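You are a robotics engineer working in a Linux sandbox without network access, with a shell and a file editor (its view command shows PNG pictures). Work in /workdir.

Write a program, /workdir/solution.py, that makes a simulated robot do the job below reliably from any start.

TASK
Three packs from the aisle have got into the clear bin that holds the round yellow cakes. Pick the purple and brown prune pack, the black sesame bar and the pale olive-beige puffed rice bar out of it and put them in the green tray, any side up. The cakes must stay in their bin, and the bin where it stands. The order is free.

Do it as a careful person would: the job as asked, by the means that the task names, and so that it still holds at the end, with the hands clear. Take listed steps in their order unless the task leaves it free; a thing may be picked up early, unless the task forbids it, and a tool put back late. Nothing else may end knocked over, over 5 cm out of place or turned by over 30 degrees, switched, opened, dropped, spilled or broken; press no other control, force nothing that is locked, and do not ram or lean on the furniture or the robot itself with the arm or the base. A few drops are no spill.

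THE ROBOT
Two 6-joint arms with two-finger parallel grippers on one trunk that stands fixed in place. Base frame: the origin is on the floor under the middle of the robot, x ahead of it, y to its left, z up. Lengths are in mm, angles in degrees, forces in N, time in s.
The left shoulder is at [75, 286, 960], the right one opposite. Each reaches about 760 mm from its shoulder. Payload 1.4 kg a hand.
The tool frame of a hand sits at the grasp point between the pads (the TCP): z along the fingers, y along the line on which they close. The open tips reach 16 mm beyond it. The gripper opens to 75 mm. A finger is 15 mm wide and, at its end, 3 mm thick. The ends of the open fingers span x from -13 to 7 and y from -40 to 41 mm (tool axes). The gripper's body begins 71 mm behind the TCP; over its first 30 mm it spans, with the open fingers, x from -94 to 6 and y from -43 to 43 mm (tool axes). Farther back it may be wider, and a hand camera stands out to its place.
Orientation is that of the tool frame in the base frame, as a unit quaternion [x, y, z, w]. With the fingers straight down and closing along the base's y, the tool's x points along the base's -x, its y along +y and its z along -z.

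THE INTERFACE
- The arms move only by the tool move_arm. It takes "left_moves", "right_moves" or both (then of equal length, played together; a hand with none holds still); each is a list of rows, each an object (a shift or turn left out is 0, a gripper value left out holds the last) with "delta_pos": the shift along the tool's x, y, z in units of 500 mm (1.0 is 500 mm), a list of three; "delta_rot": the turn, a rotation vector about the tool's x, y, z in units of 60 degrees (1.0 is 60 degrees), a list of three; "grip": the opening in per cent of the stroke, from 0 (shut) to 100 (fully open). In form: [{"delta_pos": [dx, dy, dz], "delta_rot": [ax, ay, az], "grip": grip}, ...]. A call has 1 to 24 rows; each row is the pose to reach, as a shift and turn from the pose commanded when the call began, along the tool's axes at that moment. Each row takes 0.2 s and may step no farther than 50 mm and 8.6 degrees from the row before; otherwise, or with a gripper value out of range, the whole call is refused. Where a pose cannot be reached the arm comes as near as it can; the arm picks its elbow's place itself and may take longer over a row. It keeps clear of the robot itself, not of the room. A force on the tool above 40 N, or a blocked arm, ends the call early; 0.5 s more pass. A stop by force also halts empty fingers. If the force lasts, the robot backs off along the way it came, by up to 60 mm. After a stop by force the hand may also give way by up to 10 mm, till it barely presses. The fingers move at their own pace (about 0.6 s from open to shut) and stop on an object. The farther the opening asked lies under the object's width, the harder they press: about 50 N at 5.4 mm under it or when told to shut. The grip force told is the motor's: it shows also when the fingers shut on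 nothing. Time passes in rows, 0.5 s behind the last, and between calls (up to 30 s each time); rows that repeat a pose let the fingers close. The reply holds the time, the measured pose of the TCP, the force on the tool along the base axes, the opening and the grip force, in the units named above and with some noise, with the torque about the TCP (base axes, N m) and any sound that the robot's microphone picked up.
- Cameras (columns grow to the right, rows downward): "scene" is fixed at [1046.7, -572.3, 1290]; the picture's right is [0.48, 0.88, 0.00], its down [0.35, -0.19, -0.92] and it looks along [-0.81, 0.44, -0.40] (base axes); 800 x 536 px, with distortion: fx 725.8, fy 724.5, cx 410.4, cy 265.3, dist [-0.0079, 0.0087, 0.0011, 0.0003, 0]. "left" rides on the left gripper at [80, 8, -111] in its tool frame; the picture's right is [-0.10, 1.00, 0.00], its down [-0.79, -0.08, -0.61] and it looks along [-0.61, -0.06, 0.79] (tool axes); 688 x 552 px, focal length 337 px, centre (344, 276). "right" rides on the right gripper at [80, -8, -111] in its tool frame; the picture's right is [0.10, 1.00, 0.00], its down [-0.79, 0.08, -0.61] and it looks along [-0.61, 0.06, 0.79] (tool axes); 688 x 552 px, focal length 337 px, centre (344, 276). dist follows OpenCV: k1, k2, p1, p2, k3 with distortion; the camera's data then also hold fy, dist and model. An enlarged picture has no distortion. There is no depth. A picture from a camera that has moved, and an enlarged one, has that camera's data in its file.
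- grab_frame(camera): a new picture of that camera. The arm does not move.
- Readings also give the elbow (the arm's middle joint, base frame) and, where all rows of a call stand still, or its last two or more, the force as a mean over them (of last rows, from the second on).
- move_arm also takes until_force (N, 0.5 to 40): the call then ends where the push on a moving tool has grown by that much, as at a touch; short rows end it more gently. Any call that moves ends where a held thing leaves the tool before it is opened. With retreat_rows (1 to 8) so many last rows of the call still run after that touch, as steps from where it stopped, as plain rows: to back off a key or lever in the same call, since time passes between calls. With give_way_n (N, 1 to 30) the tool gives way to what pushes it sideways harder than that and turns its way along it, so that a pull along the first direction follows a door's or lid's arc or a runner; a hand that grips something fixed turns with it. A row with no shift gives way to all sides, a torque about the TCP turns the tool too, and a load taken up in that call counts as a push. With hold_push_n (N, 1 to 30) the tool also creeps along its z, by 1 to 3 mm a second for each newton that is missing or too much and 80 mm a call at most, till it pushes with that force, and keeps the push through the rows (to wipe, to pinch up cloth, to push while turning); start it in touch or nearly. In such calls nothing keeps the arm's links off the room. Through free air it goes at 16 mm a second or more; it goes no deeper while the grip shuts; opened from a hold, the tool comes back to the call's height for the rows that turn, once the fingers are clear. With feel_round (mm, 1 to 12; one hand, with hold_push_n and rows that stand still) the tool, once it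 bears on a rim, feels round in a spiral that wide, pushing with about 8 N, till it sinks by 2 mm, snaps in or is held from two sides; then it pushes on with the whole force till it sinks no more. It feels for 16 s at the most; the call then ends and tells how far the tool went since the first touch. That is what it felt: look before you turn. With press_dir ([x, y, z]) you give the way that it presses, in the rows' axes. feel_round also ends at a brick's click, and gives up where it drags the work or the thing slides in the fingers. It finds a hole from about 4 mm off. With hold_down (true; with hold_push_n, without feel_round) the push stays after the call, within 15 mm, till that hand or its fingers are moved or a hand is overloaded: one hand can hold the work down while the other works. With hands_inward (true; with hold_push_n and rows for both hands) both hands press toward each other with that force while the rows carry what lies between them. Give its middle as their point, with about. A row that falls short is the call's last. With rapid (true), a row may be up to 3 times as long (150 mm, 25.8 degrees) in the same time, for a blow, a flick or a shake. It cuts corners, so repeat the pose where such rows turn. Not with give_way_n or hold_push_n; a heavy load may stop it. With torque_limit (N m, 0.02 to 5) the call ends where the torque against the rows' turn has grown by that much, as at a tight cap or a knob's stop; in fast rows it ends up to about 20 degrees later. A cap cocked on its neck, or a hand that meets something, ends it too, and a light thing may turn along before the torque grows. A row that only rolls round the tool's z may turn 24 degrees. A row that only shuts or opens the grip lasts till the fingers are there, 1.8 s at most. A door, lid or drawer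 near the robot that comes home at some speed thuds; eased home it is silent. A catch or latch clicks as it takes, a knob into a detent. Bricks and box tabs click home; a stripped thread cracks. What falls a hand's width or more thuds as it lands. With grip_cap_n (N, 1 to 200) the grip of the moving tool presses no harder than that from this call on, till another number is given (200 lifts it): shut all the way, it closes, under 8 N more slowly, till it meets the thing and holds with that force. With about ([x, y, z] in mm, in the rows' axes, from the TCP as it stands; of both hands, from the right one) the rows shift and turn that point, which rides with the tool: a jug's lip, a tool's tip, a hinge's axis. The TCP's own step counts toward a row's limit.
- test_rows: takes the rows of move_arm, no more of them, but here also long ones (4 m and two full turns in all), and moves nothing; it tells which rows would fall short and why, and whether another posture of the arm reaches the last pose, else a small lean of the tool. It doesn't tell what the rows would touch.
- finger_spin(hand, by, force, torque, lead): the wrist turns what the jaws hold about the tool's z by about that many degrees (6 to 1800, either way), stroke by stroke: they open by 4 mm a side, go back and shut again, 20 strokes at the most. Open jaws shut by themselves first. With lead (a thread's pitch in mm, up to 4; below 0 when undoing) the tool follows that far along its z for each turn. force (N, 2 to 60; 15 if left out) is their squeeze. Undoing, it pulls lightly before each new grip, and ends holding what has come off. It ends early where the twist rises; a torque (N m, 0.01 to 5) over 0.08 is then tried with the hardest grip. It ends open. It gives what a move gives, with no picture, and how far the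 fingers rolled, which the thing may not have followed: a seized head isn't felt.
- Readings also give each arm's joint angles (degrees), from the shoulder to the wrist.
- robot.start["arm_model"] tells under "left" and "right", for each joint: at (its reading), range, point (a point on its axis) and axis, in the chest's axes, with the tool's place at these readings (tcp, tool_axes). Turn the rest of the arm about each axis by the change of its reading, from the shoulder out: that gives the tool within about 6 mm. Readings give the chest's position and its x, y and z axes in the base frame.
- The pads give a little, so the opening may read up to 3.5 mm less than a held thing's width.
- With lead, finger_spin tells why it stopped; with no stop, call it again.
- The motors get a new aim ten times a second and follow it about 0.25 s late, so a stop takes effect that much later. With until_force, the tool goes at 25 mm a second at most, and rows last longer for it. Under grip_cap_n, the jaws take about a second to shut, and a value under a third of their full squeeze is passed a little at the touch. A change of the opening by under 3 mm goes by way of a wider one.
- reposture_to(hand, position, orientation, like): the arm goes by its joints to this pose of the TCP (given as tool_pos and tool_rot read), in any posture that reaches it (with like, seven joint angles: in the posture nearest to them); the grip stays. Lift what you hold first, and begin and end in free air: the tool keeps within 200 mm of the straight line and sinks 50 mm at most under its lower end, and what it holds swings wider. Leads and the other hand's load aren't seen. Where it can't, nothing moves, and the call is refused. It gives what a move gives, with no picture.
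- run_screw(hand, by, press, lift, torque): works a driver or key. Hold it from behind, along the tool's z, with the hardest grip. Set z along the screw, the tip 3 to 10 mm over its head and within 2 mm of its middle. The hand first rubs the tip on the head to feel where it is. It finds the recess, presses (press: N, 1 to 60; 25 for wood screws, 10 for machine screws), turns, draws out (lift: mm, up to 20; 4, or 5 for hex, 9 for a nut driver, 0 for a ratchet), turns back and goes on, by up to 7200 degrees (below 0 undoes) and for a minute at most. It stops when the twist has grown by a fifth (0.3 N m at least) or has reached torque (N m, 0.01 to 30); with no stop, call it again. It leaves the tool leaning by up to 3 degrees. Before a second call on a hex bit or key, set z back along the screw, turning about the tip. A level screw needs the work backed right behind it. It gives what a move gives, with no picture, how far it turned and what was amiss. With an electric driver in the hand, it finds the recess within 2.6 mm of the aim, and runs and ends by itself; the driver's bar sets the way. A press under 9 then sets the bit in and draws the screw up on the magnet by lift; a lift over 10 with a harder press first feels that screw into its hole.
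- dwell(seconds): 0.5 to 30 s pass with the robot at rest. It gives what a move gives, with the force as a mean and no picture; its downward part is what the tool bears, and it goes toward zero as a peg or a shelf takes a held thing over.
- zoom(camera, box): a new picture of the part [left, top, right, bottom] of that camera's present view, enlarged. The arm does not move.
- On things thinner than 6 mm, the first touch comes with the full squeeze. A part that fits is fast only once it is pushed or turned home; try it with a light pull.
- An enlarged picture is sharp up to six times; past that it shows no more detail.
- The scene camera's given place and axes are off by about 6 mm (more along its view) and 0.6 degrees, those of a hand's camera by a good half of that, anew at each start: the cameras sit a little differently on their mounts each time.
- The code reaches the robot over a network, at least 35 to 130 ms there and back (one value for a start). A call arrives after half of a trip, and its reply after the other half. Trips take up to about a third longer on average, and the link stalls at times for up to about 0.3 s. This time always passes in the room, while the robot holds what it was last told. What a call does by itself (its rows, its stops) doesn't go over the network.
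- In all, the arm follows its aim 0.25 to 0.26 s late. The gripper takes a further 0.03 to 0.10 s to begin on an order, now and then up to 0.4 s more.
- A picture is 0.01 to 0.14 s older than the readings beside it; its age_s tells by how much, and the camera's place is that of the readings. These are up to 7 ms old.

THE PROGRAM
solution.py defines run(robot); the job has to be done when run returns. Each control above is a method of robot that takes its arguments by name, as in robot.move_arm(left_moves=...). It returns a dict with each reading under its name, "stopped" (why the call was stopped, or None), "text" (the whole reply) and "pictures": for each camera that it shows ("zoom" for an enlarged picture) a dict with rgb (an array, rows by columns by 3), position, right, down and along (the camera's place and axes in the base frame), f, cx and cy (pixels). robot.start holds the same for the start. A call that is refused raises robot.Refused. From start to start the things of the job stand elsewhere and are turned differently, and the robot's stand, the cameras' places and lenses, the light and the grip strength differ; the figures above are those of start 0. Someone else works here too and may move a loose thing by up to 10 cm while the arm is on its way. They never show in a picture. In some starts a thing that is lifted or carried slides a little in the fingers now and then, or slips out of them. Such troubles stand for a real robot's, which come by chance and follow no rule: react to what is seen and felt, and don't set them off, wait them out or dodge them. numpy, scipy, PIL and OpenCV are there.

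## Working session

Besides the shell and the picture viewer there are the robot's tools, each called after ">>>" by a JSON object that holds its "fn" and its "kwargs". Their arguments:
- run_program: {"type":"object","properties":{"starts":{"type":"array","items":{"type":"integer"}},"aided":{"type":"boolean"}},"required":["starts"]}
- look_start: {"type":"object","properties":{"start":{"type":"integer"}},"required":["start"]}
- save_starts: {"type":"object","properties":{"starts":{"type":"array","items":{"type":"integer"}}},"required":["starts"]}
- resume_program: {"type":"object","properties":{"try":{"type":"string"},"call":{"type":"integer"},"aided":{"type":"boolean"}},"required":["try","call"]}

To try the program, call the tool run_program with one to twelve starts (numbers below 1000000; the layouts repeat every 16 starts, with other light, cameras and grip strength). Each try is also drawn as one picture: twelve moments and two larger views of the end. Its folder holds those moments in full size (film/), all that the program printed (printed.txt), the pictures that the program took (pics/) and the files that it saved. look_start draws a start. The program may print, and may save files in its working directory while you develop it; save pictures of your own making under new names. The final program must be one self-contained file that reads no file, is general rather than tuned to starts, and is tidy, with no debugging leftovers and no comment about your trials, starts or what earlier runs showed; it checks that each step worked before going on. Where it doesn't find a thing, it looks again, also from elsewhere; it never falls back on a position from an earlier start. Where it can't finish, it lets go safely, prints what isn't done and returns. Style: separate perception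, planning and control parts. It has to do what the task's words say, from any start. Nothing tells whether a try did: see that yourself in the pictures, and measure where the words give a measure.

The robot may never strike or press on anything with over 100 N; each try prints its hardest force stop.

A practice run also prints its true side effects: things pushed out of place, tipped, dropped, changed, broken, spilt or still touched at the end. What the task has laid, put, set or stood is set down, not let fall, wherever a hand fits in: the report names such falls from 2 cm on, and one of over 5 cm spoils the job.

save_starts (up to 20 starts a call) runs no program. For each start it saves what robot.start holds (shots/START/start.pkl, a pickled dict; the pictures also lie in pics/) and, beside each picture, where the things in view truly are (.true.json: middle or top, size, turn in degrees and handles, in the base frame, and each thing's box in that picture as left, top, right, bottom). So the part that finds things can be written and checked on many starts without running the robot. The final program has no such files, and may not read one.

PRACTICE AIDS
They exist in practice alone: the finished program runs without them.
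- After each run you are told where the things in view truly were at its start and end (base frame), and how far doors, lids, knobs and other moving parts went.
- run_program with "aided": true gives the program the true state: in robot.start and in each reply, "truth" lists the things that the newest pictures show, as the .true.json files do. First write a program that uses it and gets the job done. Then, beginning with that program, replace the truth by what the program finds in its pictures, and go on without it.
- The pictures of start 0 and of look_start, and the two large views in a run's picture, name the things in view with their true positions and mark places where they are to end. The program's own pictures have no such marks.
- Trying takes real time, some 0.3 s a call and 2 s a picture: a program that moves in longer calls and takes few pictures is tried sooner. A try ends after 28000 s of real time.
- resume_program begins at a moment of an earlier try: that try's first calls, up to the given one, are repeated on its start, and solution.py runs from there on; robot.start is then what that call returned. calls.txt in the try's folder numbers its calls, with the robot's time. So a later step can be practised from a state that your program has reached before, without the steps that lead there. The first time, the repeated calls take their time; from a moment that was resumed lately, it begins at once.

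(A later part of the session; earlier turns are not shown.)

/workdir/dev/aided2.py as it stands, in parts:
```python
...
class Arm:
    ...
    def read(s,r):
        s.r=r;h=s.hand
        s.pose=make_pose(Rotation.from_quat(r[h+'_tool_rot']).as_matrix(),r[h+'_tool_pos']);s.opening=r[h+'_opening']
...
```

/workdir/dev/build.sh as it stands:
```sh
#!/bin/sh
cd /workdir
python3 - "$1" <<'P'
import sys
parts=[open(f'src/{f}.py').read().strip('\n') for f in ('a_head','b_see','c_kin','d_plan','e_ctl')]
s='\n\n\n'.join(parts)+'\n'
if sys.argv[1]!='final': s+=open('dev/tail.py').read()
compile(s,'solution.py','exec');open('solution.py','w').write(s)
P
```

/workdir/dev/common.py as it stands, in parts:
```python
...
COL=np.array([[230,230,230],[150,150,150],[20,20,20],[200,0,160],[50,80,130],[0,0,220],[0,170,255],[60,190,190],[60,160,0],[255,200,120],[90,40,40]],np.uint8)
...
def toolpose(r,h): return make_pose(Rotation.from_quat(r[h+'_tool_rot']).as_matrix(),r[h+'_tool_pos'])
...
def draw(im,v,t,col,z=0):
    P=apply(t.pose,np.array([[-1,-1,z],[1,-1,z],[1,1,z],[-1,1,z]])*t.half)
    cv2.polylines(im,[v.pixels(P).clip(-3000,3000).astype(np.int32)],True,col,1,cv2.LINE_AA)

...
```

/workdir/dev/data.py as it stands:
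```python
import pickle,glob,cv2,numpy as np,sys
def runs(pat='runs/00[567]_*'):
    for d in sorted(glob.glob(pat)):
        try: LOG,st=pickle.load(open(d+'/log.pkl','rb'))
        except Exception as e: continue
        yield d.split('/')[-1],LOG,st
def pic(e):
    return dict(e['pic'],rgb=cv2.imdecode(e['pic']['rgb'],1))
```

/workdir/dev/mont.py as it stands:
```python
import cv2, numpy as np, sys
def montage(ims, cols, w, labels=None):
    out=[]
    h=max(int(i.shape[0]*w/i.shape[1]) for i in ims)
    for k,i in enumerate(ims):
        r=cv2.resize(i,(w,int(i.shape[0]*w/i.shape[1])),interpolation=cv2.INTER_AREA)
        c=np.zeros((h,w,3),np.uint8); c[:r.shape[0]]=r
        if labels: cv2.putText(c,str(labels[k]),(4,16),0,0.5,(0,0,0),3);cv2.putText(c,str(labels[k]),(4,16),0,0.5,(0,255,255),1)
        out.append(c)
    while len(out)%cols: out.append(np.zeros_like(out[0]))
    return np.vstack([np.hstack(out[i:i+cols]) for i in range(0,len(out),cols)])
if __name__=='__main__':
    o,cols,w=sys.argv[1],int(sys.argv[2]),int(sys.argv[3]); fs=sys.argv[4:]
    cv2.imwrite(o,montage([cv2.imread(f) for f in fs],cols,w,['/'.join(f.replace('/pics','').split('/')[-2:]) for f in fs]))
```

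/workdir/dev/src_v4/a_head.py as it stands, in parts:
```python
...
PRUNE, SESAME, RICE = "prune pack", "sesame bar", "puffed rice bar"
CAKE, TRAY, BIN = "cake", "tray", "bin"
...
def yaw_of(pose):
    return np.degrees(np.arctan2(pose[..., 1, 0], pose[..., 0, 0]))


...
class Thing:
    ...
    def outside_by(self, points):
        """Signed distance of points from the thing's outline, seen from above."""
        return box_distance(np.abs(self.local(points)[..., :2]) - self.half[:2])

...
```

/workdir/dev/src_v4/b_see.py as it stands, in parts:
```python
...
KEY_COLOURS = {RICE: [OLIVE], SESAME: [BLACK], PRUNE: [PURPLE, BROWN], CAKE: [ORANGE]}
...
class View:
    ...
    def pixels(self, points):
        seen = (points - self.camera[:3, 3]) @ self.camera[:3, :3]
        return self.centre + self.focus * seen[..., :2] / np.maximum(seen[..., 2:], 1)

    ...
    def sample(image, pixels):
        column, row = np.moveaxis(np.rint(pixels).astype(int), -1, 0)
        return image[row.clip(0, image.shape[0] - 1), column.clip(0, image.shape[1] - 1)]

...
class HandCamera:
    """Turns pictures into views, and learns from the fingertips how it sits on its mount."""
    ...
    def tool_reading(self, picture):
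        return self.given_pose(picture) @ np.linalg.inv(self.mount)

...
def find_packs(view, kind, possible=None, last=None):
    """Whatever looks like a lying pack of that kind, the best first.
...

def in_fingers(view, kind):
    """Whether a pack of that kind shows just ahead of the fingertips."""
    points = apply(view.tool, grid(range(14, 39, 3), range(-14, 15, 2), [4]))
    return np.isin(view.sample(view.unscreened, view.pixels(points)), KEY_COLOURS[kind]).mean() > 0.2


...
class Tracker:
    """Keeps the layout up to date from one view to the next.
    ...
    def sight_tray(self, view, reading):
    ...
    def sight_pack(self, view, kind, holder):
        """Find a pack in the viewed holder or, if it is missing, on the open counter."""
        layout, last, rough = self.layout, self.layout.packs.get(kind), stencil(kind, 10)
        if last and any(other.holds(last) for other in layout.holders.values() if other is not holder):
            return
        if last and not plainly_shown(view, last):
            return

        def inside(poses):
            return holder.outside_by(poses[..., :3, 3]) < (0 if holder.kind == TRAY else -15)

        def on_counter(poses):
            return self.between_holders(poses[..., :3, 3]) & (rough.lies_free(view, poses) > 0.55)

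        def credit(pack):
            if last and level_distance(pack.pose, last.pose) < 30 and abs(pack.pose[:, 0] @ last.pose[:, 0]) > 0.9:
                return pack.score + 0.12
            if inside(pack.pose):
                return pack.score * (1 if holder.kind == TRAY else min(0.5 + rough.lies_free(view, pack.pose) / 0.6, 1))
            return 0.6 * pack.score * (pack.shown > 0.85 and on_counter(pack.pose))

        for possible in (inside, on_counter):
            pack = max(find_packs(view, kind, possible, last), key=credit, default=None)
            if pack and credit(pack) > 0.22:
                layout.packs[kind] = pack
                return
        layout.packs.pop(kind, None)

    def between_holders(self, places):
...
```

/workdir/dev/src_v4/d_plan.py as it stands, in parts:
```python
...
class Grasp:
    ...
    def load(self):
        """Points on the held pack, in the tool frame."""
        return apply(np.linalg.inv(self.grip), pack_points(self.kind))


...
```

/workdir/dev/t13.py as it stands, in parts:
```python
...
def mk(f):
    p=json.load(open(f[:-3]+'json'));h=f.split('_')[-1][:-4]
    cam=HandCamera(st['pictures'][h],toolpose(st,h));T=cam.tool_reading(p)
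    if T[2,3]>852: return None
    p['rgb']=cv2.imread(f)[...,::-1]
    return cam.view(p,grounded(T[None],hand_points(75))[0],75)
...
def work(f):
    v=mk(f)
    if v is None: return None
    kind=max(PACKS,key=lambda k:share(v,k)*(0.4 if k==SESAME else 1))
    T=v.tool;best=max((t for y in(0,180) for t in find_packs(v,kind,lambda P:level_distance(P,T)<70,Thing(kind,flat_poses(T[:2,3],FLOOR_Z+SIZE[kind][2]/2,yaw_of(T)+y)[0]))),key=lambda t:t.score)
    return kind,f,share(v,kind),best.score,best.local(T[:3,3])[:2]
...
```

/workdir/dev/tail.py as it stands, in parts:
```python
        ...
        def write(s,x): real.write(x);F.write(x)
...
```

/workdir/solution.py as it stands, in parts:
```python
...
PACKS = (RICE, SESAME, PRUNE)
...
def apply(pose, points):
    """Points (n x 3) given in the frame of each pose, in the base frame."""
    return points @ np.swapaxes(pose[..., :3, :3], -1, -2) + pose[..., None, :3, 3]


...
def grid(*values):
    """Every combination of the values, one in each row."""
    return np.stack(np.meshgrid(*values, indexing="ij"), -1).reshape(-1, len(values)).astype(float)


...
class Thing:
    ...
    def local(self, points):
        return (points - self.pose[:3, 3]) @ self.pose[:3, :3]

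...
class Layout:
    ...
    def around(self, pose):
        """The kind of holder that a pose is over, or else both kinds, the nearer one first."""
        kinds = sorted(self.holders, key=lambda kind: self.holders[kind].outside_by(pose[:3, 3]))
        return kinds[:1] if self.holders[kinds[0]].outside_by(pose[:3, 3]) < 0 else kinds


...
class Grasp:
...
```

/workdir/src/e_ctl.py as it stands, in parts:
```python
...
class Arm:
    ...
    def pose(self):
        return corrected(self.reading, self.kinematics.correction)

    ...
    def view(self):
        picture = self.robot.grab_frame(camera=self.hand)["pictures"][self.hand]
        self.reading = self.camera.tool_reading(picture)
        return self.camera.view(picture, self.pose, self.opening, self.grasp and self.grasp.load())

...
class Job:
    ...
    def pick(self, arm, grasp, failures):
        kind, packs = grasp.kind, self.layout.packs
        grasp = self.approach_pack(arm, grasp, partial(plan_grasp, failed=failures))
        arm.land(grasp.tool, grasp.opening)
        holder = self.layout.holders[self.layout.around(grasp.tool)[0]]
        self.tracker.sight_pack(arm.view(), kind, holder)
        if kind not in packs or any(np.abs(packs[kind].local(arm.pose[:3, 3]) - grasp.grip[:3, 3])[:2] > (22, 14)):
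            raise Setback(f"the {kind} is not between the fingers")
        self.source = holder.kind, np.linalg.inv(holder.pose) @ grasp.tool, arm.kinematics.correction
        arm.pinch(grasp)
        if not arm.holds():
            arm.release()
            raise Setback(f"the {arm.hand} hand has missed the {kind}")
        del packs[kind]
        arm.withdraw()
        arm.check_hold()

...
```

```bash
cd /workdir && export OMP_NUM_THREADS=1 OPENBLAS_NUM_THREADS=1 && sed -i 's/,key=lambda t:t.score)$/,key=lambda t:t.score,default=Thing(kind,T,-1))/' dev/t13.py && python3 dev/t13.py
```

```text
puffed rice bar 75 share [0.21 0.46 0.57 0.65] score [-1.    0.28  0.35  0.52]
     018_start59/pics/111_right.png 0.52 -1 [0. 0.]
     019_start8011/pics/032_left.png 0.49 0.24 [-29.  12.]
     019_start4806/pics/137_left.png 0.51 0.24 [-53.   2.]
     019_start9615/pics/032_left.png 0.49 0.25 [-45.  -8.]
     019_start1603/pics/033_left.png 0.65 0.3 [ 29. -10.]
     019_start3205/pics/046_left.png 0.75 0.3 [  7. -11.]
     019_start48010/pics/050_left.png 0.7 0.3 [  5. -11.]
     015_start38/pics/146_left.png 0.96 0.31 [-52. -19.]
     019_start16006/pics/136_left.png 0.64 0.31 [-29. -23.]
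     018_start59/pics/036_left.png 0.74 0.31 [-56.  -5.]
     017_start51/pics/033_left.png 0.75 0.31 [ 27. -14.]
     015_start37/pics/031_left.png 0.61 0.32 [-44.  -7.]
     018_start63/pics/030_left.png 0.8 0.32 [-50.  -7.]
     018_start59/pics/056_left.png 0.71 0.33 [-51.  -7.]
sesame bar 59 share [0.18 0.3  0.33 0.4 ] score [-1.    0.39  0.67  0.72]
     018_start58/pics/196_left.png 0.33 -1 [0. 0.]
     017_start45/pics/084_left.png 0.18 0.27 [ 4. -5.]
     019_start64013/pics/091_left.png 0.47 0.3 [ 1. -0.]
     018_start61/pics/089_left.png 0.57 0.4 [16. -0.]
     019_start80014/pics/090_left.png 0.39 0.46 [-6. -1.]
prune pack 48 share [0.41 0.52 0.62 0.68] score [0.46 0.49 0.68 0.72]
     019_start4806/pics/181_right.png 0.61 0.46 [11.  2.]
     017_start54/pics/178_right.png 0.55 0.46 [7. 1.]
     015_start38/pics/195_right.png 0.41 0.47 [ 4. -1.]
     015_start42/pics/194_right.png 0.73 0.54 [10.  0.]
     019_start16006/pics/194_right.png 0.79 0.64 [-7.  1.]
```

```bash
cd /workdir && export OMP_NUM_THREADS=1 OPENBLAS_NUM_THREADS=1 && python3 - <<'P'
def sub(p,old,new):
    s=open(p).read();assert s.count(old)==1,old;open(p,'w').write(s.replace(old,new))
sub('src/b_see.py','''def in_fingers(view, kind):
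    """Whether a pack of that kind shows just ahead of the fingertips."""
    points = apply(view.tool, grid(range(14, 39, 3), range(-14, 15, 2), [4]))
    return np.isin(view.sample(view.unscreened, view.pixels(points)), KEY_COLOURS[kind]).mean() > 0.2
''','''def in_fingers(view, kind, share=0.2):
    """Whether a pack of that kind fills a share of the picture just ahead of the fingertips."""
    points = apply(view.tool, grid(range(14, 39, 3), range(-14, 15, 2), [4]))
    return np.isin(view.sample(view.unscreened, view.pixels(points)), KEY_COLOURS[kind]).mean() > share


def lies_ready(view, grasp, pack):
    """Whether the open fingers are around the pack.  Where its outline shows too dimly, its colour decides."""
    if pack and all(np.abs(pack.local(view.tool[:3, 3]) - grasp.grip[:3, 3])[:2] < (22, 14)):
        return True
    return (pack is None or pack.score < 0.45) and in_fingers(view, grasp.kind, 0.4)
''')
sub('src/e_ctl.py','''        holder = self.layout.holders[self.layout.around(grasp.tool)[0]]
        self.tracker.sight_pack(arm.view(), kind, holder)
        if kind not in packs or any(np.abs(packs[kind].local(arm.pose[:3, 3]) - grasp.grip[:3, 3])[:2] > (22, 14)):
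''','''        view, holder = arm.view(), self.layout.holders[self.layout.around(grasp.tool)[0]]
        self.tracker.sight_pack(view, kind, holder)
        if not lies_ready(view, grasp, packs.get(kind)):
''')
sub('src/e_ctl.py','        del packs[kind]\n','        packs.pop(kind, None)\n')
P
sh dev/build.sh final && awk 'length>120' solution.py | wc -l && diff dev/final_v1.py solution.py | wc -l && cp solution.py dev/final_v2.py && python3 - <<'P'
__name__='x';exec(open('dev/t13.py').read())
# positives: the four false alarms; negatives: the same pictures asked for a pack that is not there
for f in ('018_start59/pics/036_left','019_start1603/pics/033_left','019_start8011/pics/032_left','019_start9615/pics/032_left'):
    v=mk(f'runs/{f}.png');print(f,[(k[:3],bool(lies_ready(v,Grasp(k,v.tool,np.eye(4),75,0),None))) for k in PACKS])
P
```

```text
0
29
018_start59/pics/036_left [('puf', True), ('ses', False), ('pru', False)]
019_start1603/pics/033_left [('puf', True), ('ses', False), ('pru', False)]
019_start8011/pics/032_left [('puf', True), ('ses', False), ('pru', False)]
019_start9615/pics/032_left [('puf', True), ('ses', False), ('pru', False)]
```

>>> {"fn": "run_program", "kwargs": {"starts": [83,85,86,90,91,95,99,107,111,80,81,82]}}

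```text
start 83: the program ran to its end; ended at 434 s after 235 calls; force stops 0; side effects: none; picture: runs/020_start83/film.png
truly, at the start (base frame, mm): prune pack middle [515.0, -160.0, 815.0], turned -90.0 degrees; returns tray middle [424.0, 196.0, 815.0], turned -70.0 degrees; sesame bar middle [519.0, -56.0, 814.0], turned -90.0 degrees; puffed rice bar middle [415.0, -65.0, 818.0], turned -90.0 degrees; egg yolk cake bin middle [499.0, -110.0, 862.0], turned -90.0 degrees; egg cake pack middle [410.0, -170.0, 819.0], turned 0.0 degrees; ginger biscuit pack middle [639.0, 84.0, 834.0], turned -91.0 degrees; ginger biscuit pack middle [656.0, 189.0, 878.0], turned -88.0 degrees; bayberry sachet middle [640.0, -412.0, 849.0], turned 173.0 degrees; egg cake pack middle [610.0, -80.0, 819.0], turned -90.0 degrees; ginger biscuit pack middle [641.0, 190.0, 833.0], turned -91.0 degrees; bayberry sachet middle [653.0, -417.0, 825.0], turned -91.0 degrees
truly, at the end (base frame, mm): prune pack middle [371.0, 219.0, 816.0]; returns tray middle [424.0, 201.0, 815.0], turned -71.0 degrees; sesame bar middle [446.0, 152.0, 815.0]; puffed rice bar middle [451.0, 249.0, 816.0]; egg cake pack middle [410.0, -170.0, 819.0], turned 0.0 degrees; egg yolk cake bin middle [499.0, -110.0, 862.0], turned -90.0 degrees; bayberry sachet middle [640.0, -412.0, 849.0], turned 173.0 degrees; matcha wafer pack middle [635.0, 431.0, 830.0], turned -89.0 degrees; matcha wafer pack middle [640.0, 325.0, 831.0], turned -89.0 degrees; matcha wafer pack middle [655.0, 424.0, 869.0], turned -96.0 degrees; bayberry sachet middle [667.0, -301.0, 880.0], turned 61.0 degrees; bayberry sachet middle [653.0, -417.0, 825.0], turned -91.0 degrees; bayberry sachet middle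 [663.0, -316.0, 846.0], turned -149.0 degrees; matcha wafer pack middle [671.0, 431.0, 831.0], turned -89.0 degrees; matcha wafer pack middle [673.0, 324.0, 831.0], turned -89.0 degrees; bayberry sachet middle [689.0, -284.0, 897.0], turned -92.0 degrees
truly, parts that move: top middle bench drawer slides from 0 (shut) to 400 (open) mm: 0 at the start, 0 to 0 on the way, 0 at the end; top left bench drawer slides from 0 (shut) to 400 (open) mm: 0 at the start, 0 to 0 on the way, 0 at the end

start 85: the program ran to its end; ended at 439 s after 222 calls; force stops 0; side effects: none; picture: runs/020_start85/film.png
truly, at the start (base frame, mm): prune pack middle [515.0, -160.0, 815.0], turned -90.0 degrees; returns tray middle [437.0, 153.0, 815.0], turned -165.0 degrees; sesame bar middle [519.0, -56.0, 814.0], turned -90.0 degrees; puffed rice bar middle [415.0, -65.0, 818.0], turned -90.0 degrees; egg cake pack middle [410.0, -170.0, 819.0], turned 0.0 degrees; egg yolk cake bin middle [499.0, -110.0, 862.0], turned -90.0 degrees; egg cake pack middle [610.0, -80.0, 819.0], turned -90.0 degrees; bayberry sachet middle [666.0, -301.0, 880.0], turned 61.0 degrees; ginger biscuit pack middle [639.0, 84.0, 834.0], turned -91.0 degrees; ginger biscuit pack middle [656.0, 189.0, 878.0], turned -88.0 degrees; bayberry sachet middle [689.0, -284.0, 897.0], turned -92.0 degrees; ginger biscuit pack middle [641.0, 190.0, 833.0], turned -91.0 degrees; bayberry sachet middle [663.0, -316.0, 846.0], turned -149.0 degrees
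truly, at the end (base frame, mm): prune pack middle [485.0, 125.0, 815.0]; returns tray middle [438.0, 150.0, 815.0], turned -165.0 degrees; sesame bar middle [454.0, 204.0, 815.0]; puffed rice bar middle [374.0, 165.0, 816.0]; egg cake pack middle [410.0, -170.0, 819.0], turned 0.0 degrees; egg yolk cake bin middle [499.0, -110.0, 862.0], turned -90.0 degrees; bayberry sachet middle [640.0, -412.0, 849.0], turned 173.0 degrees; matcha wafer pack middle [635.0, 431.0, 830.0], turned -89.0 degrees; matcha wafer pack middle [656.0, 424.0, 869.0], turned -96.0 degrees; matcha wafer pack middle [640.0, 325.0, 831.0], turned -89.0 degrees; bayberry sachet middle [666.0, -301.0, 880.0], turned 61.0 degrees; bayberry sachet middle [653.0, -417.0, 825.0], turned -91.0 degrees; bayberry sachet middle [663.0, -316.0, 846.0], turned -149.0 degrees; bayberry sachet middle [689.0, -284.0, 897.0], turned -92.0 degrees; matcha wafer pack middle [671.0, 431.0, 831.0], turned -89.0 degrees; matcha wafer pack middle [674.0, 324.0, 831.0], turned -89.0 degrees
truly, parts that move: top middle bench drawer slides from 0 (shut) to 400 (open) mm: 0 at the start, 0 to 0 on the way, 0 at the end
Setback: the puffed rice bar is not where it was

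start 86: the program ran to its end; ended at 353 s after 195 calls; force stops 0; side effects: none; picture: runs/020_start86/film.png
truly, at the start (base frame, mm): prune pack middle [565.0, -160.0, 815.0], turned -90.0 degrees; returns tray middle [517.0, 148.0, 815.0], turned 103.0 degrees; sesame bar middle [569.0, -56.0, 814.0], turned -90.0 degrees; puffed rice bar middle [465.0, -65.0, 818.0], turned -90.0 degrees; egg cake pack middle [460.0, -170.0, 819.0], turned 0.0 degrees; egg yolk cake bin middle [549.0, -110.0, 862.0], turned -90.0 degrees
truly, at the end (base frame, mm): prune pack middle [499.0, 173.0, 815.0]; returns tray middle [516.0, 138.0, 815.0], turned 104.0 degrees; sesame bar middle [582.0, 117.0, 815.0]; puffed rice bar middle [510.0, 85.0, 816.0]; egg cake pack middle [460.0, -170.0, 819.0], turned 0.0 degrees; egg yolk cake bin middle [549.0, -110.0, 862.0], turned -90.0 degrees; bayberry sachet middle [690.0, -412.0, 849.0], turned 173.0 degrees; matcha wafer pack middle [685.0, 431.0, 830.0], turned -89.0 degrees; matcha wafer pack middle [706.0, 424.0, 869.0], turned -96.0 degrees; matcha wafer pack middle [690.0, 325.0, 831.0], turned -89.0 degrees

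start 90: the program ran to its end; ended at 498 s after 249 calls; force stops 0; side effects: none; picture: runs/020_start90/film.png
truly, at the start (base frame, mm): prune pack middle [565.0, -160.0, 815.0], turned -90.0 degrees; returns tray middle [470.0, 124.0, 815.0], turned 93.0 degrees; sesame bar middle [569.0, -56.0, 814.0], turned -90.0 degrees; puffed rice bar middle [465.0, -65.0, 818.0], turned -90.0 degrees; egg cake pack middle [460.0, -170.0, 819.0], turned 0.0 degrees; egg yolk cake bin middle [549.0, -110.0, 862.0], turned -90.0 degrees
truly, at the end (base frame, mm): prune pack middle [469.0, 156.0, 815.0]; returns tray middle [474.0, 121.0, 815.0], turned 93.0 degrees; sesame bar middle [416.0, 79.0, 814.0]; puffed rice bar middle [501.0, 81.0, 816.0]; egg cake pack middle [460.0, -170.0, 819.0], turned 0.0 degrees; egg yolk cake bin middle [549.0, -110.0, 862.0], turned -90.0 degrees; bayberry sachet middle [690.0, -412.0, 849.0], turned 173.0 degrees; matcha wafer pack middle [685.0, 431.0, 830.0], turned -89.0 degrees; matcha wafer pack middle [690.0, 325.0, 831.0], turned -89.0 degrees; matcha wafer pack middle [706.0, 424.0, 869.0], turned -96.0 degrees; bayberry sachet middle [716.0, -301.0, 880.0], turned 61.0 degrees
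truly, parts that move: top left bench drawer slides from 0 (shut) to 400 (open) mm: 0 at the start, 0 to 0 on the way, 0 at the end
Setback: the puffed rice bar is not where it was

start 91: the program ran to its end; ended at 285 s after 157 calls; force stops 0; side effects: none; picture: runs/020_start91/film.png
truly, at the start (base frame, mm): prune pack middle [515.0, -160.0, 815.0], turned -90.0 degrees; returns tray middle [435.0, 196.0, 815.0], turned 119.0 degrees; sesame bar middle [519.0, -56.0, 814.0], turned -90.0 degrees; puffed rice bar middle [415.0, -65.0, 818.0], turned -90.0 degrees; egg yolk cake bin middle [499.0, -110.0, 862.0], turned -90.0 degrees; egg cake pack middle [410.0, -170.0, 819.0], turned 0.0 degrees; bayberry sachet middle [640.0, -412.0, 849.0], turned 173.0 degrees; ginger biscuit pack middle [639.0, 84.0, 834.0], turned -91.0 degrees; ginger biscuit pack middle [656.0, 189.0, 878.0], turned -88.0 degrees; ginger biscuit pack middle [641.0, 190.0, 833.0], turned -91.0 degrees; bayberry sachet middle [653.0, -417.0, 825.0], turned -91.0 degrees; egg cake pack middle [610.0, -80.0, 819.0], turned -90.0 degrees
truly, at the end (base frame, mm): prune pack middle [446.0, 250.0, 816.0]; returns tray middle [435.0, 196.0, 815.0], turned 119.0 degrees; sesame bar middle [386.0, 190.0, 818.0]; puffed rice bar middle [430.0, 134.0, 815.0]; egg cake pack middle [410.0, -170.0, 819.0], turned 0.0 degrees; egg yolk cake bin middle [499.0, -110.0, 862.0], turned -90.0 degrees; bayberry sachet middle [640.0, -412.0, 849.0], turned 173.0 degrees; matcha wafer pack middle [635.0, 431.0, 830.0], turned -89.0 degrees; matcha wafer pack middle [655.0, 424.0, 869.0], turned -96.0 degrees; matcha wafer pack middle [640.0, 325.0, 831.0], turned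 -89.0 degrees; bayberry sachet middle [667.0, -301.0, 880.0], turned 61.0 degrees; bayberry sachet middle [653.0, -417.0, 825.0], turned -91.0 degrees; bayberry sachet middle [663.0, -316.0, 846.0], turned -149.0 degrees; bayberry sachet middle [689.0, -284.0, 897.0], turned -92.0 degrees; matcha wafer pack middle [671.0, 431.0, 831.0], turned -89.0 degrees; matcha wafer pack middle [673.0, 324.0, 831.0], turned -89.0 degrees

start 95: the program ran to its end; ended at 280 s after 143 calls; force stops 0; side effects: none; picture: runs/020_start95/film.png
truly, at the start (base frame, mm): prune pack middle [515.0, -160.0, 815.0], turned -90.0 degrees; returns tray middle [448.0, 141.0, 815.0], turned 162.0 degrees; sesame bar middle [519.0, -56.0, 814.0], turned -90.0 degrees; puffed rice bar middle [415.0, -65.0, 818.0], turned -90.0 degrees; egg cake pack middle [410.0, -170.0, 819.0], turned 0.0 degrees; egg yolk cake bin middle [499.0, -110.0, 862.0], turned -90.0 degrees; bayberry sachet middle [640.0, -412.0, 849.0], turned 173.0 degrees; ginger biscuit pack middle [639.0, 84.0, 834.0], turned -91.0 degrees; egg cake pack middle [610.0, -80.0, 819.0], turned -90.0 degrees; ginger biscuit pack middle [656.0, 189.0, 878.0], turned -88.0 degrees; ginger biscuit pack middle [641.0, 190.0, 833.0], turned -91.0 degrees; bayberry sachet middle [653.0, -417.0, 825.0], turned -91.0 degrees
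truly, at the end (base frame, mm): prune pack middle [431.0, 190.0, 815.0]; returns tray middle [448.0, 141.0, 815.0], turned 162.0 degrees; sesame bar middle [403.0, 116.0, 815.0]; puffed rice bar middle [500.0, 115.0, 818.0]; egg cake pack middle [410.0, -170.0, 819.0], turned 0.0 degrees; egg yolk cake bin middle [499.0, -110.0, 862.0], turned -90.0 degrees; bayberry sachet middle [640.0, -412.0, 849.0], turned 173.0 degrees; matcha wafer pack middle [635.0, 431.0, 830.0], turned -89.0 degrees; matcha wafer pack middle [656.0, 424.0, 869.0], turned -96.0 degrees; matcha wafer pack middle [640.0, 325.0, 831.0], turned -89.0 degrees; bayberry sachet middle [666.0, -301.0, 880.0], turned 61.0 degrees; bayberry sachet middle [653.0, -417.0, 825.0], turned -91.0 degrees; bayberry sachet middle [663.0, -316.0, 846.0], turned -149.0 degrees; bayberry sachet middle [689.0, -284.0, 897.0], turned -92.0 degrees; matcha wafer pack middle [671.0, 431.0, 831.0], turned -89.0 degrees; bayberry sachet middle [702.0, -405.0, 888.0], turned 150.0 degrees

start 99: the program ran to its end; ended at 290 s after 158 calls; force stops 0; side effects: none; picture: runs/020_start99/film.png
truly, at the start (base frame, mm): prune pack middle [515.0, -160.0, 815.0], turned -90.0 degrees; returns tray middle [424.0, 196.0, 815.0], turned -70.0 degrees; sesame bar middle [519.0, -56.0, 814.0], turned -90.0 degrees; puffed rice bar middle [415.0, -65.0, 818.0], turned -90.0 degrees; egg yolk cake bin middle [499.0, -110.0, 862.0], turned -90.0 degrees; egg cake pack middle [410.0, -170.0, 819.0], turned 0.0 degrees; bayberry sachet middle [640.0, -412.0, 849.0], turned 173.0 degrees; ginger biscuit pack middle [639.0, 84.0, 834.0], turned -91.0 degrees; ginger biscuit pack middle [656.0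, 189.0, 878.0], turned -88.0 degrees; ginger biscuit pack middle [641.0, 190.0, 833.0], turned -91.0 degrees; bayberry sachet middle [653.0, -417.0, 825.0], turned -91.0 degrees; egg cake pack middle [610.0, -80.0, 819.0], turned -90.0 degrees
truly, at the end (base frame, mm): prune pack middle [472.0, 171.0, 816.0]; returns tray middle [423.0, 196.0, 815.0], turned -70.0 degrees; sesame bar middle [386.0, 149.0, 815.0]; puffed rice bar middle [379.0, 232.0, 818.0]; egg cake pack middle [410.0, -170.0, 819.0], turned 0.0 degrees; egg yolk cake bin middle [499.0, -110.0, 862.0], turned -90.0 degrees; bayberry sachet middle [640.0, -412.0, 849.0], turned 173.0 degrees; matcha wafer pack middle [635.0, 431.0, 830.0], turned -89.0 degrees; matcha wafer pack middle [640.0, 325.0, 831.0], turned -89.0 degrees; matcha wafer pack middle [656.0, 424.0, 869.0], turned -96.0 degrees; bayberry sachet middle [666.0, -301.0, 880.0], turned 61.0 degrees; bayberry sachet middle [653.0, -417.0, 825.0], turned -91.0 degrees; bayberry sachet middle [663.0, -316.0, 846.0], turned -149.0 degrees; bayberry sachet middle [689.0, -284.0, 897.0], turned -92.0 degrees; matcha wafer pack middle [671.0, 431.0, 831.0], turned -89.0 degrees; matcha wafer pack middle [674.0, 324.0, 831.0], turned -89.0 degrees
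truly, parts that move: top middle bench drawer slides from 0 (shut) to 400 (open) mm: 0 at the start, 0 to 0 on the way, 0 at the end; top left bench drawer slides from 0 (shut) to 400 (open) mm: 0 at the start, 0 to 0 on the way, 0 at the end

start 107: the program ran to its end; ended at 346 s after 193 calls; force stops 0; side effects: none; picture: runs/020_start107/film.png
truly, at the start (base frame, mm): prune pack middle [515.0, -160.0, 815.0], turned -90.0 degrees; returns tray middle [435.0, 196.0, 815.0], turned 119.0 degrees; sesame bar middle [519.0, -56.0, 814.0], turned -90.0 degrees; puffed rice bar middle [415.0, -65.0, 818.0], turned -90.0 degrees; egg yolk cake bin middle [499.0, -110.0, 862.0], turned -90.0 degrees; egg cake pack middle [410.0, -170.0, 819.0], turned 0.0 degrees; bayberry sachet middle [640.0, -412.0, 849.0], turned 173.0 degrees; ginger biscuit pack middle [639.0, 84.0, 834.0], turned -91.0 degrees; ginger biscuit pack middle [656.0, 189.0, 878.0], turned -88.0 degrees; bayberry sachet middle [653.0, -417.0, 825.0], turned -91.0 degrees; ginger biscuit pack middle [641.0, 190.0, 833.0], turned -91.0 degrees
truly, at the end (base frame, mm): prune pack middle [416.0, 225.0, 822.0]; returns tray middle [432.0, 195.0, 815.0], turned 117.0 degrees; sesame bar middle [441.0, 248.0, 813.0]; puffed rice bar middle [422.0, 126.0, 816.0]; egg cake pack middle [410.0, -170.0, 819.0], turned 0.0 degrees; egg yolk cake bin middle [499.0, -110.0, 862.0], turned -90.0 degrees; bayberry sachet middle [640.0, -412.0, 849.0], turned 173.0 degrees; matcha wafer pack middle [635.0, 431.0, 830.0], turned -89.0 degrees; matcha wafer pack middle [656.0, 424.0, 869.0], turned -96.0 degrees; matcha wafer pack middle [640.0, 325.0, 831.0], turned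 -89.0 degrees; bayberry sachet middle [666.0, -301.0, 880.0], turned 61.0 degrees; bayberry sachet middle [653.0, -417.0, 825.0], turned -91.0 degrees; bayberry sachet middle [663.0, -316.0, 846.0], turned -149.0 degrees; bayberry sachet middle [689.0, -284.0, 897.0], turned -92.0 degrees; matcha wafer pack middle [671.0, 431.0, 831.0], turned -89.0 degrees; matcha wafer pack middle [674.0, 324.0, 831.0], turned -89.0 degrees
truly, parts that move: top middle bench drawer slides from 0 (shut) to 400 (open) mm: 0 at the start, 0 to 0 on the way, 0 at the end

start 111: the program ran to its end; ended at 303 s after 156 calls; force stops 0; side effects: none; picture: runs/020_start111/film.png
truly, at the start (base frame, mm): prune pack middle [515.0, -160.0, 815.0], turned -90.0 degrees; returns tray middle [448.0, 141.0, 815.0], turned 162.0 degrees; sesame bar middle [519.0, -56.0, 814.0], turned -90.0 degrees; puffed rice bar middle [415.0, -65.0, 818.0], turned -90.0 degrees; egg cake pack middle [410.0, -170.0, 819.0], turned 0.0 degrees; egg yolk cake bin middle [499.0, -110.0, 862.0], turned -90.0 degrees; ginger biscuit pack middle [639.0, 84.0, 834.0], turned -91.0 degrees; bayberry sachet middle [640.0, -412.0, 849.0], turned 173.0 degrees; egg cake pack middle [610.0, -80.0, 819.0], turned -90.0 degrees; ginger biscuit pack middle [656.0, 189.0, 878.0], turned -88.0 degrees; ginger biscuit pack middle [641.0, 190.0, 833.0], turned -91.0 degrees; bayberry sachet middle [653.0, -417.0, 825.0], turned -91.0 degrees
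truly, at the end (base frame, mm): prune pack middle [443.0, 181.0, 817.0]; returns tray middle [449.0, 141.0, 815.0], turned 162.0 degrees; sesame bar middle [406.0, 116.0, 814.0]; puffed rice bar middle [510.0, 127.0, 817.0]; egg cake pack middle [410.0, -170.0, 819.0], turned 0.0 degrees; egg yolk cake bin middle [499.0, -110.0, 862.0], turned -90.0 degrees; bayberry sachet middle [640.0, -412.0, 849.0], turned 173.0 degrees; matcha wafer pack middle [635.0, 431.0, 830.0], turned -89.0 degrees; matcha wafer pack middle [656.0, 424.0, 869.0], turned -96.0 degrees; matcha wafer pack middle [640.0, 325.0, 831.0], turned -89.0 degrees; bayberry sachet middle [666.0, -301.0, 880.0], turned 61.0 degrees; bayberry sachet middle [653.0, -417.0, 825.0], turned -91.0 degrees; bayberry sachet middle [663.0, -316.0, 846.0], turned -149.0 degrees; bayberry sachet middle [689.0, -284.0, 897.0], turned -92.0 degrees; matcha wafer pack middle [671.0, 431.0, 831.0], turned -89.0 degrees; matcha wafer pack middle [674.0, 324.0, 831.0], turned -89.0 degrees
truly, parts that move: top middle bench drawer slides from 0 (shut) to 400 (open) mm: 0 at the start, 0 to 0 on the way, 0 at the end

start 80: the program ran to its end; ended at 308 s after 153 calls; force stops 0; side effects: none; picture: runs/020_start80/film.png
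truly, at the start (base frame, mm): prune pack middle [565.0, -210.0, 815.0], turned -90.0 degrees; returns tray middle [456.0, 112.0, 815.0], turned 76.0 degrees; sesame bar middle [569.0, -106.0, 814.0], turned -90.0 degrees; puffed rice bar middle [465.0, -115.0, 818.0], turned -90.0 degrees; egg cake pack middle [460.0, -220.0, 819.0], turned 0.0 degrees; egg yolk cake bin middle [549.0, -160.0, 862.0], turned -90.0 degrees; egg cake pack middle [660.0, -130.0, 819.0], turned -90.0 degrees; bayberry sachet middle [716.0, -351.0, 880.0], turned 61.0 degrees; bayberry sachet middle [739.0, -334.0, 897.0], turned -92.0 degrees; bayberry sachet middle [713.0, -366.0, 846.0], turned -149.0 degrees
truly, at the end (base frame, mm): prune pack middle [449.0, 178.0, 815.0]; returns tray middle [458.0, 113.0, 815.0], turned 76.0 degrees; sesame bar middle [419.0, 63.0, 814.0]; puffed rice bar middle [457.0, 110.0, 816.0]; egg cake pack middle [460.0, -220.0, 819.0], turned 0.0 degrees; egg yolk cake bin middle [549.0, -160.0, 862.0], turned -90.0 degrees; matcha wafer pack middle [685.0, 381.0, 830.0], turned -89.0 degrees; matcha wafer pack middle [706.0, 374.0, 869.0], turned -96.0 degrees; bayberry sachet middle [690.0, -462.0, 849.0], turned 173.0 degrees; bayberry sachet middle [716.0, -351.0, 880.0], turned 61.0 degrees; matcha wafer pack middle [690.0, 275.0, 831.0], turned -89.0 degrees

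start 81: the program ran to its end; ended at 393 s after 195 calls; force stops 0; side effects: none; picture: runs/020_start81/film.png
truly, at the start (base frame, mm): prune pack middle [515.0, -210.0, 815.0], turned -90.0 degrees; returns tray middle [401.0, 153.0, 815.0], turned 0.0 degrees; sesame bar middle [519.0, -106.0, 814.0], turned -90.0 degrees; puffed rice bar middle [415.0, -115.0, 818.0], turned -90.0 degrees; egg cake pack middle [410.0, -220.0, 819.0], turned 0.0 degrees; egg yolk cake bin middle [499.0, -160.0, 862.0], turned -90.0 degrees; egg cake pack middle [610.0, -130.0, 819.0], turned -90.0 degrees; matcha wafer pack middle [640.0, 275.0, 831.0], turned -89.0 degrees; matcha wafer pack middle [656.0, 374.0, 869.0], turned -96.0 degrees; matcha wafer pack middle [635.0, 381.0, 830.0], turned -89.0 degrees; bayberry sachet middle [663.0, -366.0, 846.0], turned -149.0 degrees; ginger biscuit pack middle [656.0, 139.0, 878.0], turned -88.0 degrees; matcha wafer pack middle [674.0, 274.0, 831.0], turned -89.0 degrees; ginger biscuit pack middle [641.0, 140.0, 833.0], turned -91.0 degrees; matcha wafer pack middle [671.0, 381.0, 831.0], turned -89.0 degrees; bayberry sachet middle [669.0, -348.0, 813.0], turned 68.0 degrees
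truly, at the end (base frame, mm): prune pack middle [373.0, 194.0, 815.0]; returns tray middle [405.0, 155.0, 815.0], turned 0.0 degrees; sesame bar middle [380.0, 115.0, 814.0]; puffed rice bar middle [461.0, 184.0, 818.0]; egg cake pack middle [410.0, -220.0, 819.0], turned 0.0 degrees; egg yolk cake bin middle [499.0, -160.0, 862.0], turned -90.0 degrees; matcha wafer pack middle [635.0, 381.0, 830.0], turned -89.0 degrees; matcha wafer pack middle [656.0, 374.0, 869.0], turned -96.0 degrees; bayberry sachet middle [666.0, -351.0, 880.0], turned 61.0 degrees; matcha wafer pack middle [640.0, 275.0, 831.0], turned -89.0 degrees; bayberry sachet middle [663.0, -366.0, 846.0], turned -149.0 degrees; matcha wafer pack middle [671.0, 381.0, 831.0], turned -89.0 degrees; bayberry sachet middle [669.0, -348.0, 813.0], turned 68.0 degrees; matcha wafer pack middle [674.0, 274.0, 831.0], turned -89.0 degrees; top middle bench drawer middle [536.0, -470.0, 657.0], slid to 0.0 (shut 0.0, open 400.0); egg cake pack middle [610.0, -130.0, 819.0], turned -90.0 degrees
truly, parts that move: top middle bench drawer slides from 0 (shut) to 400 (open) mm: 0 at the start, 0 to 0 on the way, 0 at the end

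start 82: the program ran to its end; ended at 438 s after 236 calls; force stops 0; side effects: none; picture: runs/020_start82/film.png
truly, at the start (base frame, mm): prune pack middle [565.0, -210.0, 815.0], turned -90.0 degrees; returns tray middle [485.0, 160.0, 815.0], turned -94.0 degrees; sesame bar middle [569.0, -106.0, 814.0], turned -90.0 degrees; puffed rice bar middle [465.0, -115.0, 818.0], turned -90.0 degrees; egg cake pack middle [460.0, -220.0, 819.0], turned 0.0 degrees; egg yolk cake bin middle [549.0, -160.0, 862.0], turned -90.0 degrees
truly, at the end (base frame, mm): prune pack middle [470.0, 131.0, 815.0]; returns tray middle [487.0, 158.0, 815.0], turned -93.0 degrees; sesame bar middle [543.0, 118.0, 816.0]; puffed rice bar middle [520.0, 217.0, 818.0]; egg cake pack middle [460.0, -220.0, 819.0], turned 0.0 degrees; egg yolk cake bin middle [549.0, -160.0, 862.0], turned -90.0 degrees; matcha wafer pack middle [685.0, 381.0, 830.0], turned -89.0 degrees; matcha wafer pack middle [706.0, 374.0, 869.0], turned -96.0 degrees; bayberry sachet middle [716.0, -351.0, 880.0], turned 61.0 degrees
truly, parts that move: top left bench drawer slides from 0 (shut) to 400 (open) mm: 0 at the start, 0 to 0 on the way, 0 at the end
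```

```bash
cd /workdir && python3 dev/mont.py pics/ends20.jpg 4 360 $(for d in runs/020_*; do ls $d/pics/*.png | tail -1; done) && python3 dev/mont.py pics/s107.jpg 5 300 $(ls runs/020_start107/pics/*.png | tail -30 | head -29)
```

```text
(no output)
```

View /workdir/pics/ends20.jpg

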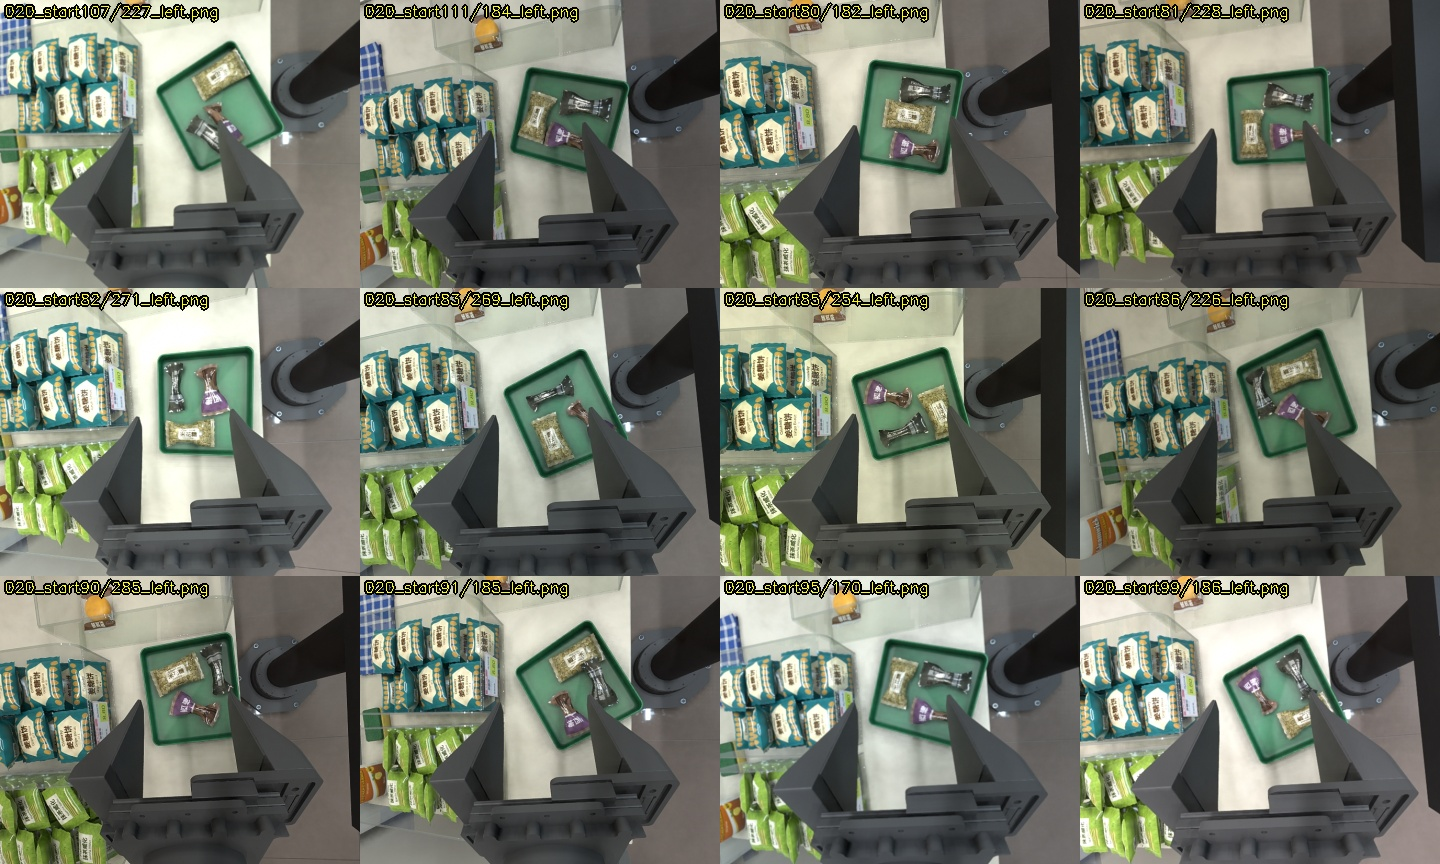

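View /workdir/pics/s107.jpg

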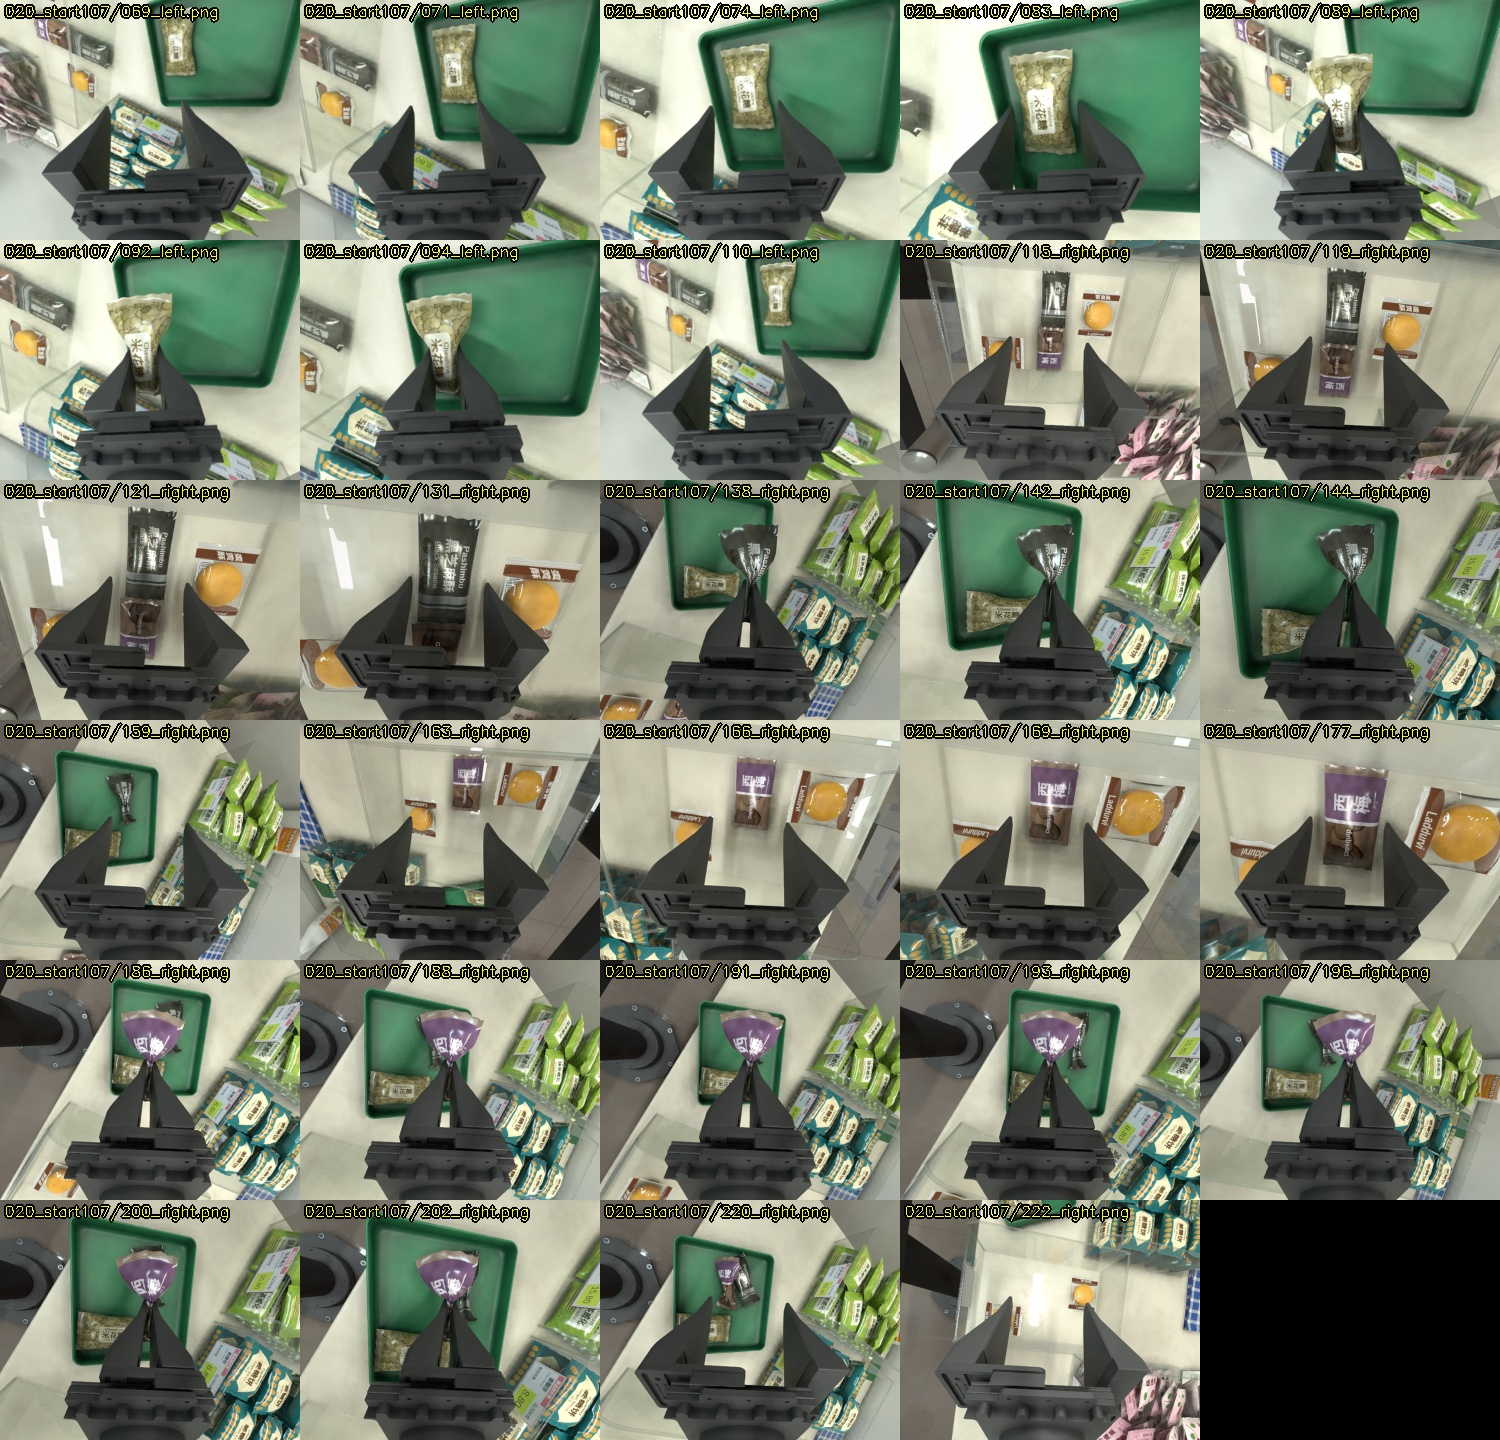

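```bash
cd /workdir && export OMP_NUM_THREADS=1 OPENBLAS_NUM_THREADS=1 && cat > dev/t14.py <<'P'
exec(open('dev/common.py').read())
import json
st=pickle.load(open('shots/0/start.pkl','rb'))
def mk(f,op=75):
    p=json.load(open(f[:-3]+'json'));h=f.split('_')[-1][:-4]
    cam=HandCamera(st['pictures'][h],toolpose(st,h));T=cam.tool_reading(p)
    p['rgb']=cv2.imread(f)[...,::-1]
    return cam.view(p,T,op),T,p
if __name__=='__main__':
    ims=[]
    for f in sys.argv[1:]:
        v,T,p=mk(f);tr=Tracker();ok=tr.sight_tray(v,T);print(f,ok)
        im=p['rgb'][...,::-1].copy()
        if ok:
            tray=tr.layout.holders[TRAY]
            for t in find_packs(v,SESAME,lambda P:tray.outside_by(P[:,:3,3])<0): print('   ',t.xy,yaw_of(t.pose).round(),round(t.score,2),round(t.shown,2));draw(im,v,t,(255,255,255))
        ims+=[im[:330,100:540],COL[v.colours][:330,100:540]]
    cv2.imwrite('pics/m.jpg',montage(ims,4,380))
P
python3 dev/t14.py runs/020_start107/pics/159_right.png runs/020_start107/pics/227_left.png
```

```text
runs/020_start107/pics/159_right.png True
    [445.76 252.71] 126.0 0.5 1.0
    [416.5  302.95] 114.0 0.25 1.0
runs/020_start107/pics/227_left.png True
    [442.07 235.65] 141.0 0.48 0.72
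    [422.29 261.44] 130.0 0.23 0.47
```

View /workdir/pics/m.jpg

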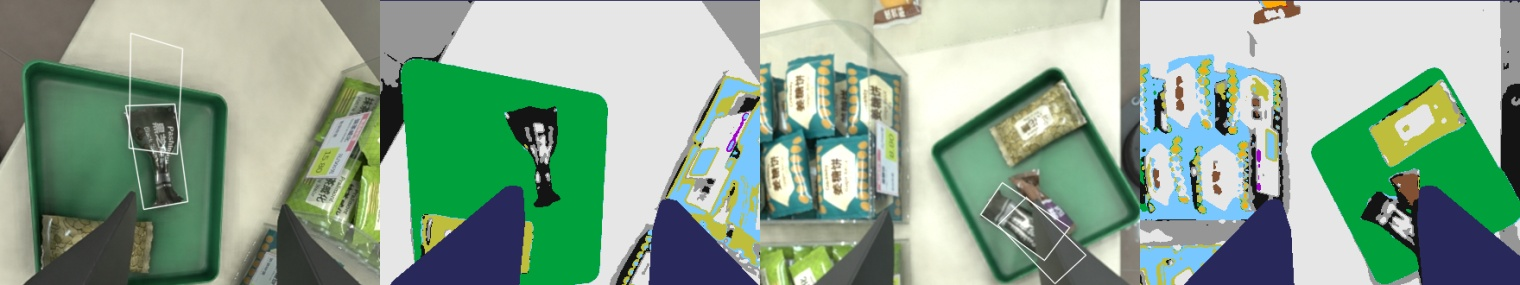

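```bash
cd /workdir && sh dev/build.sh
```

```text
(no output)
```

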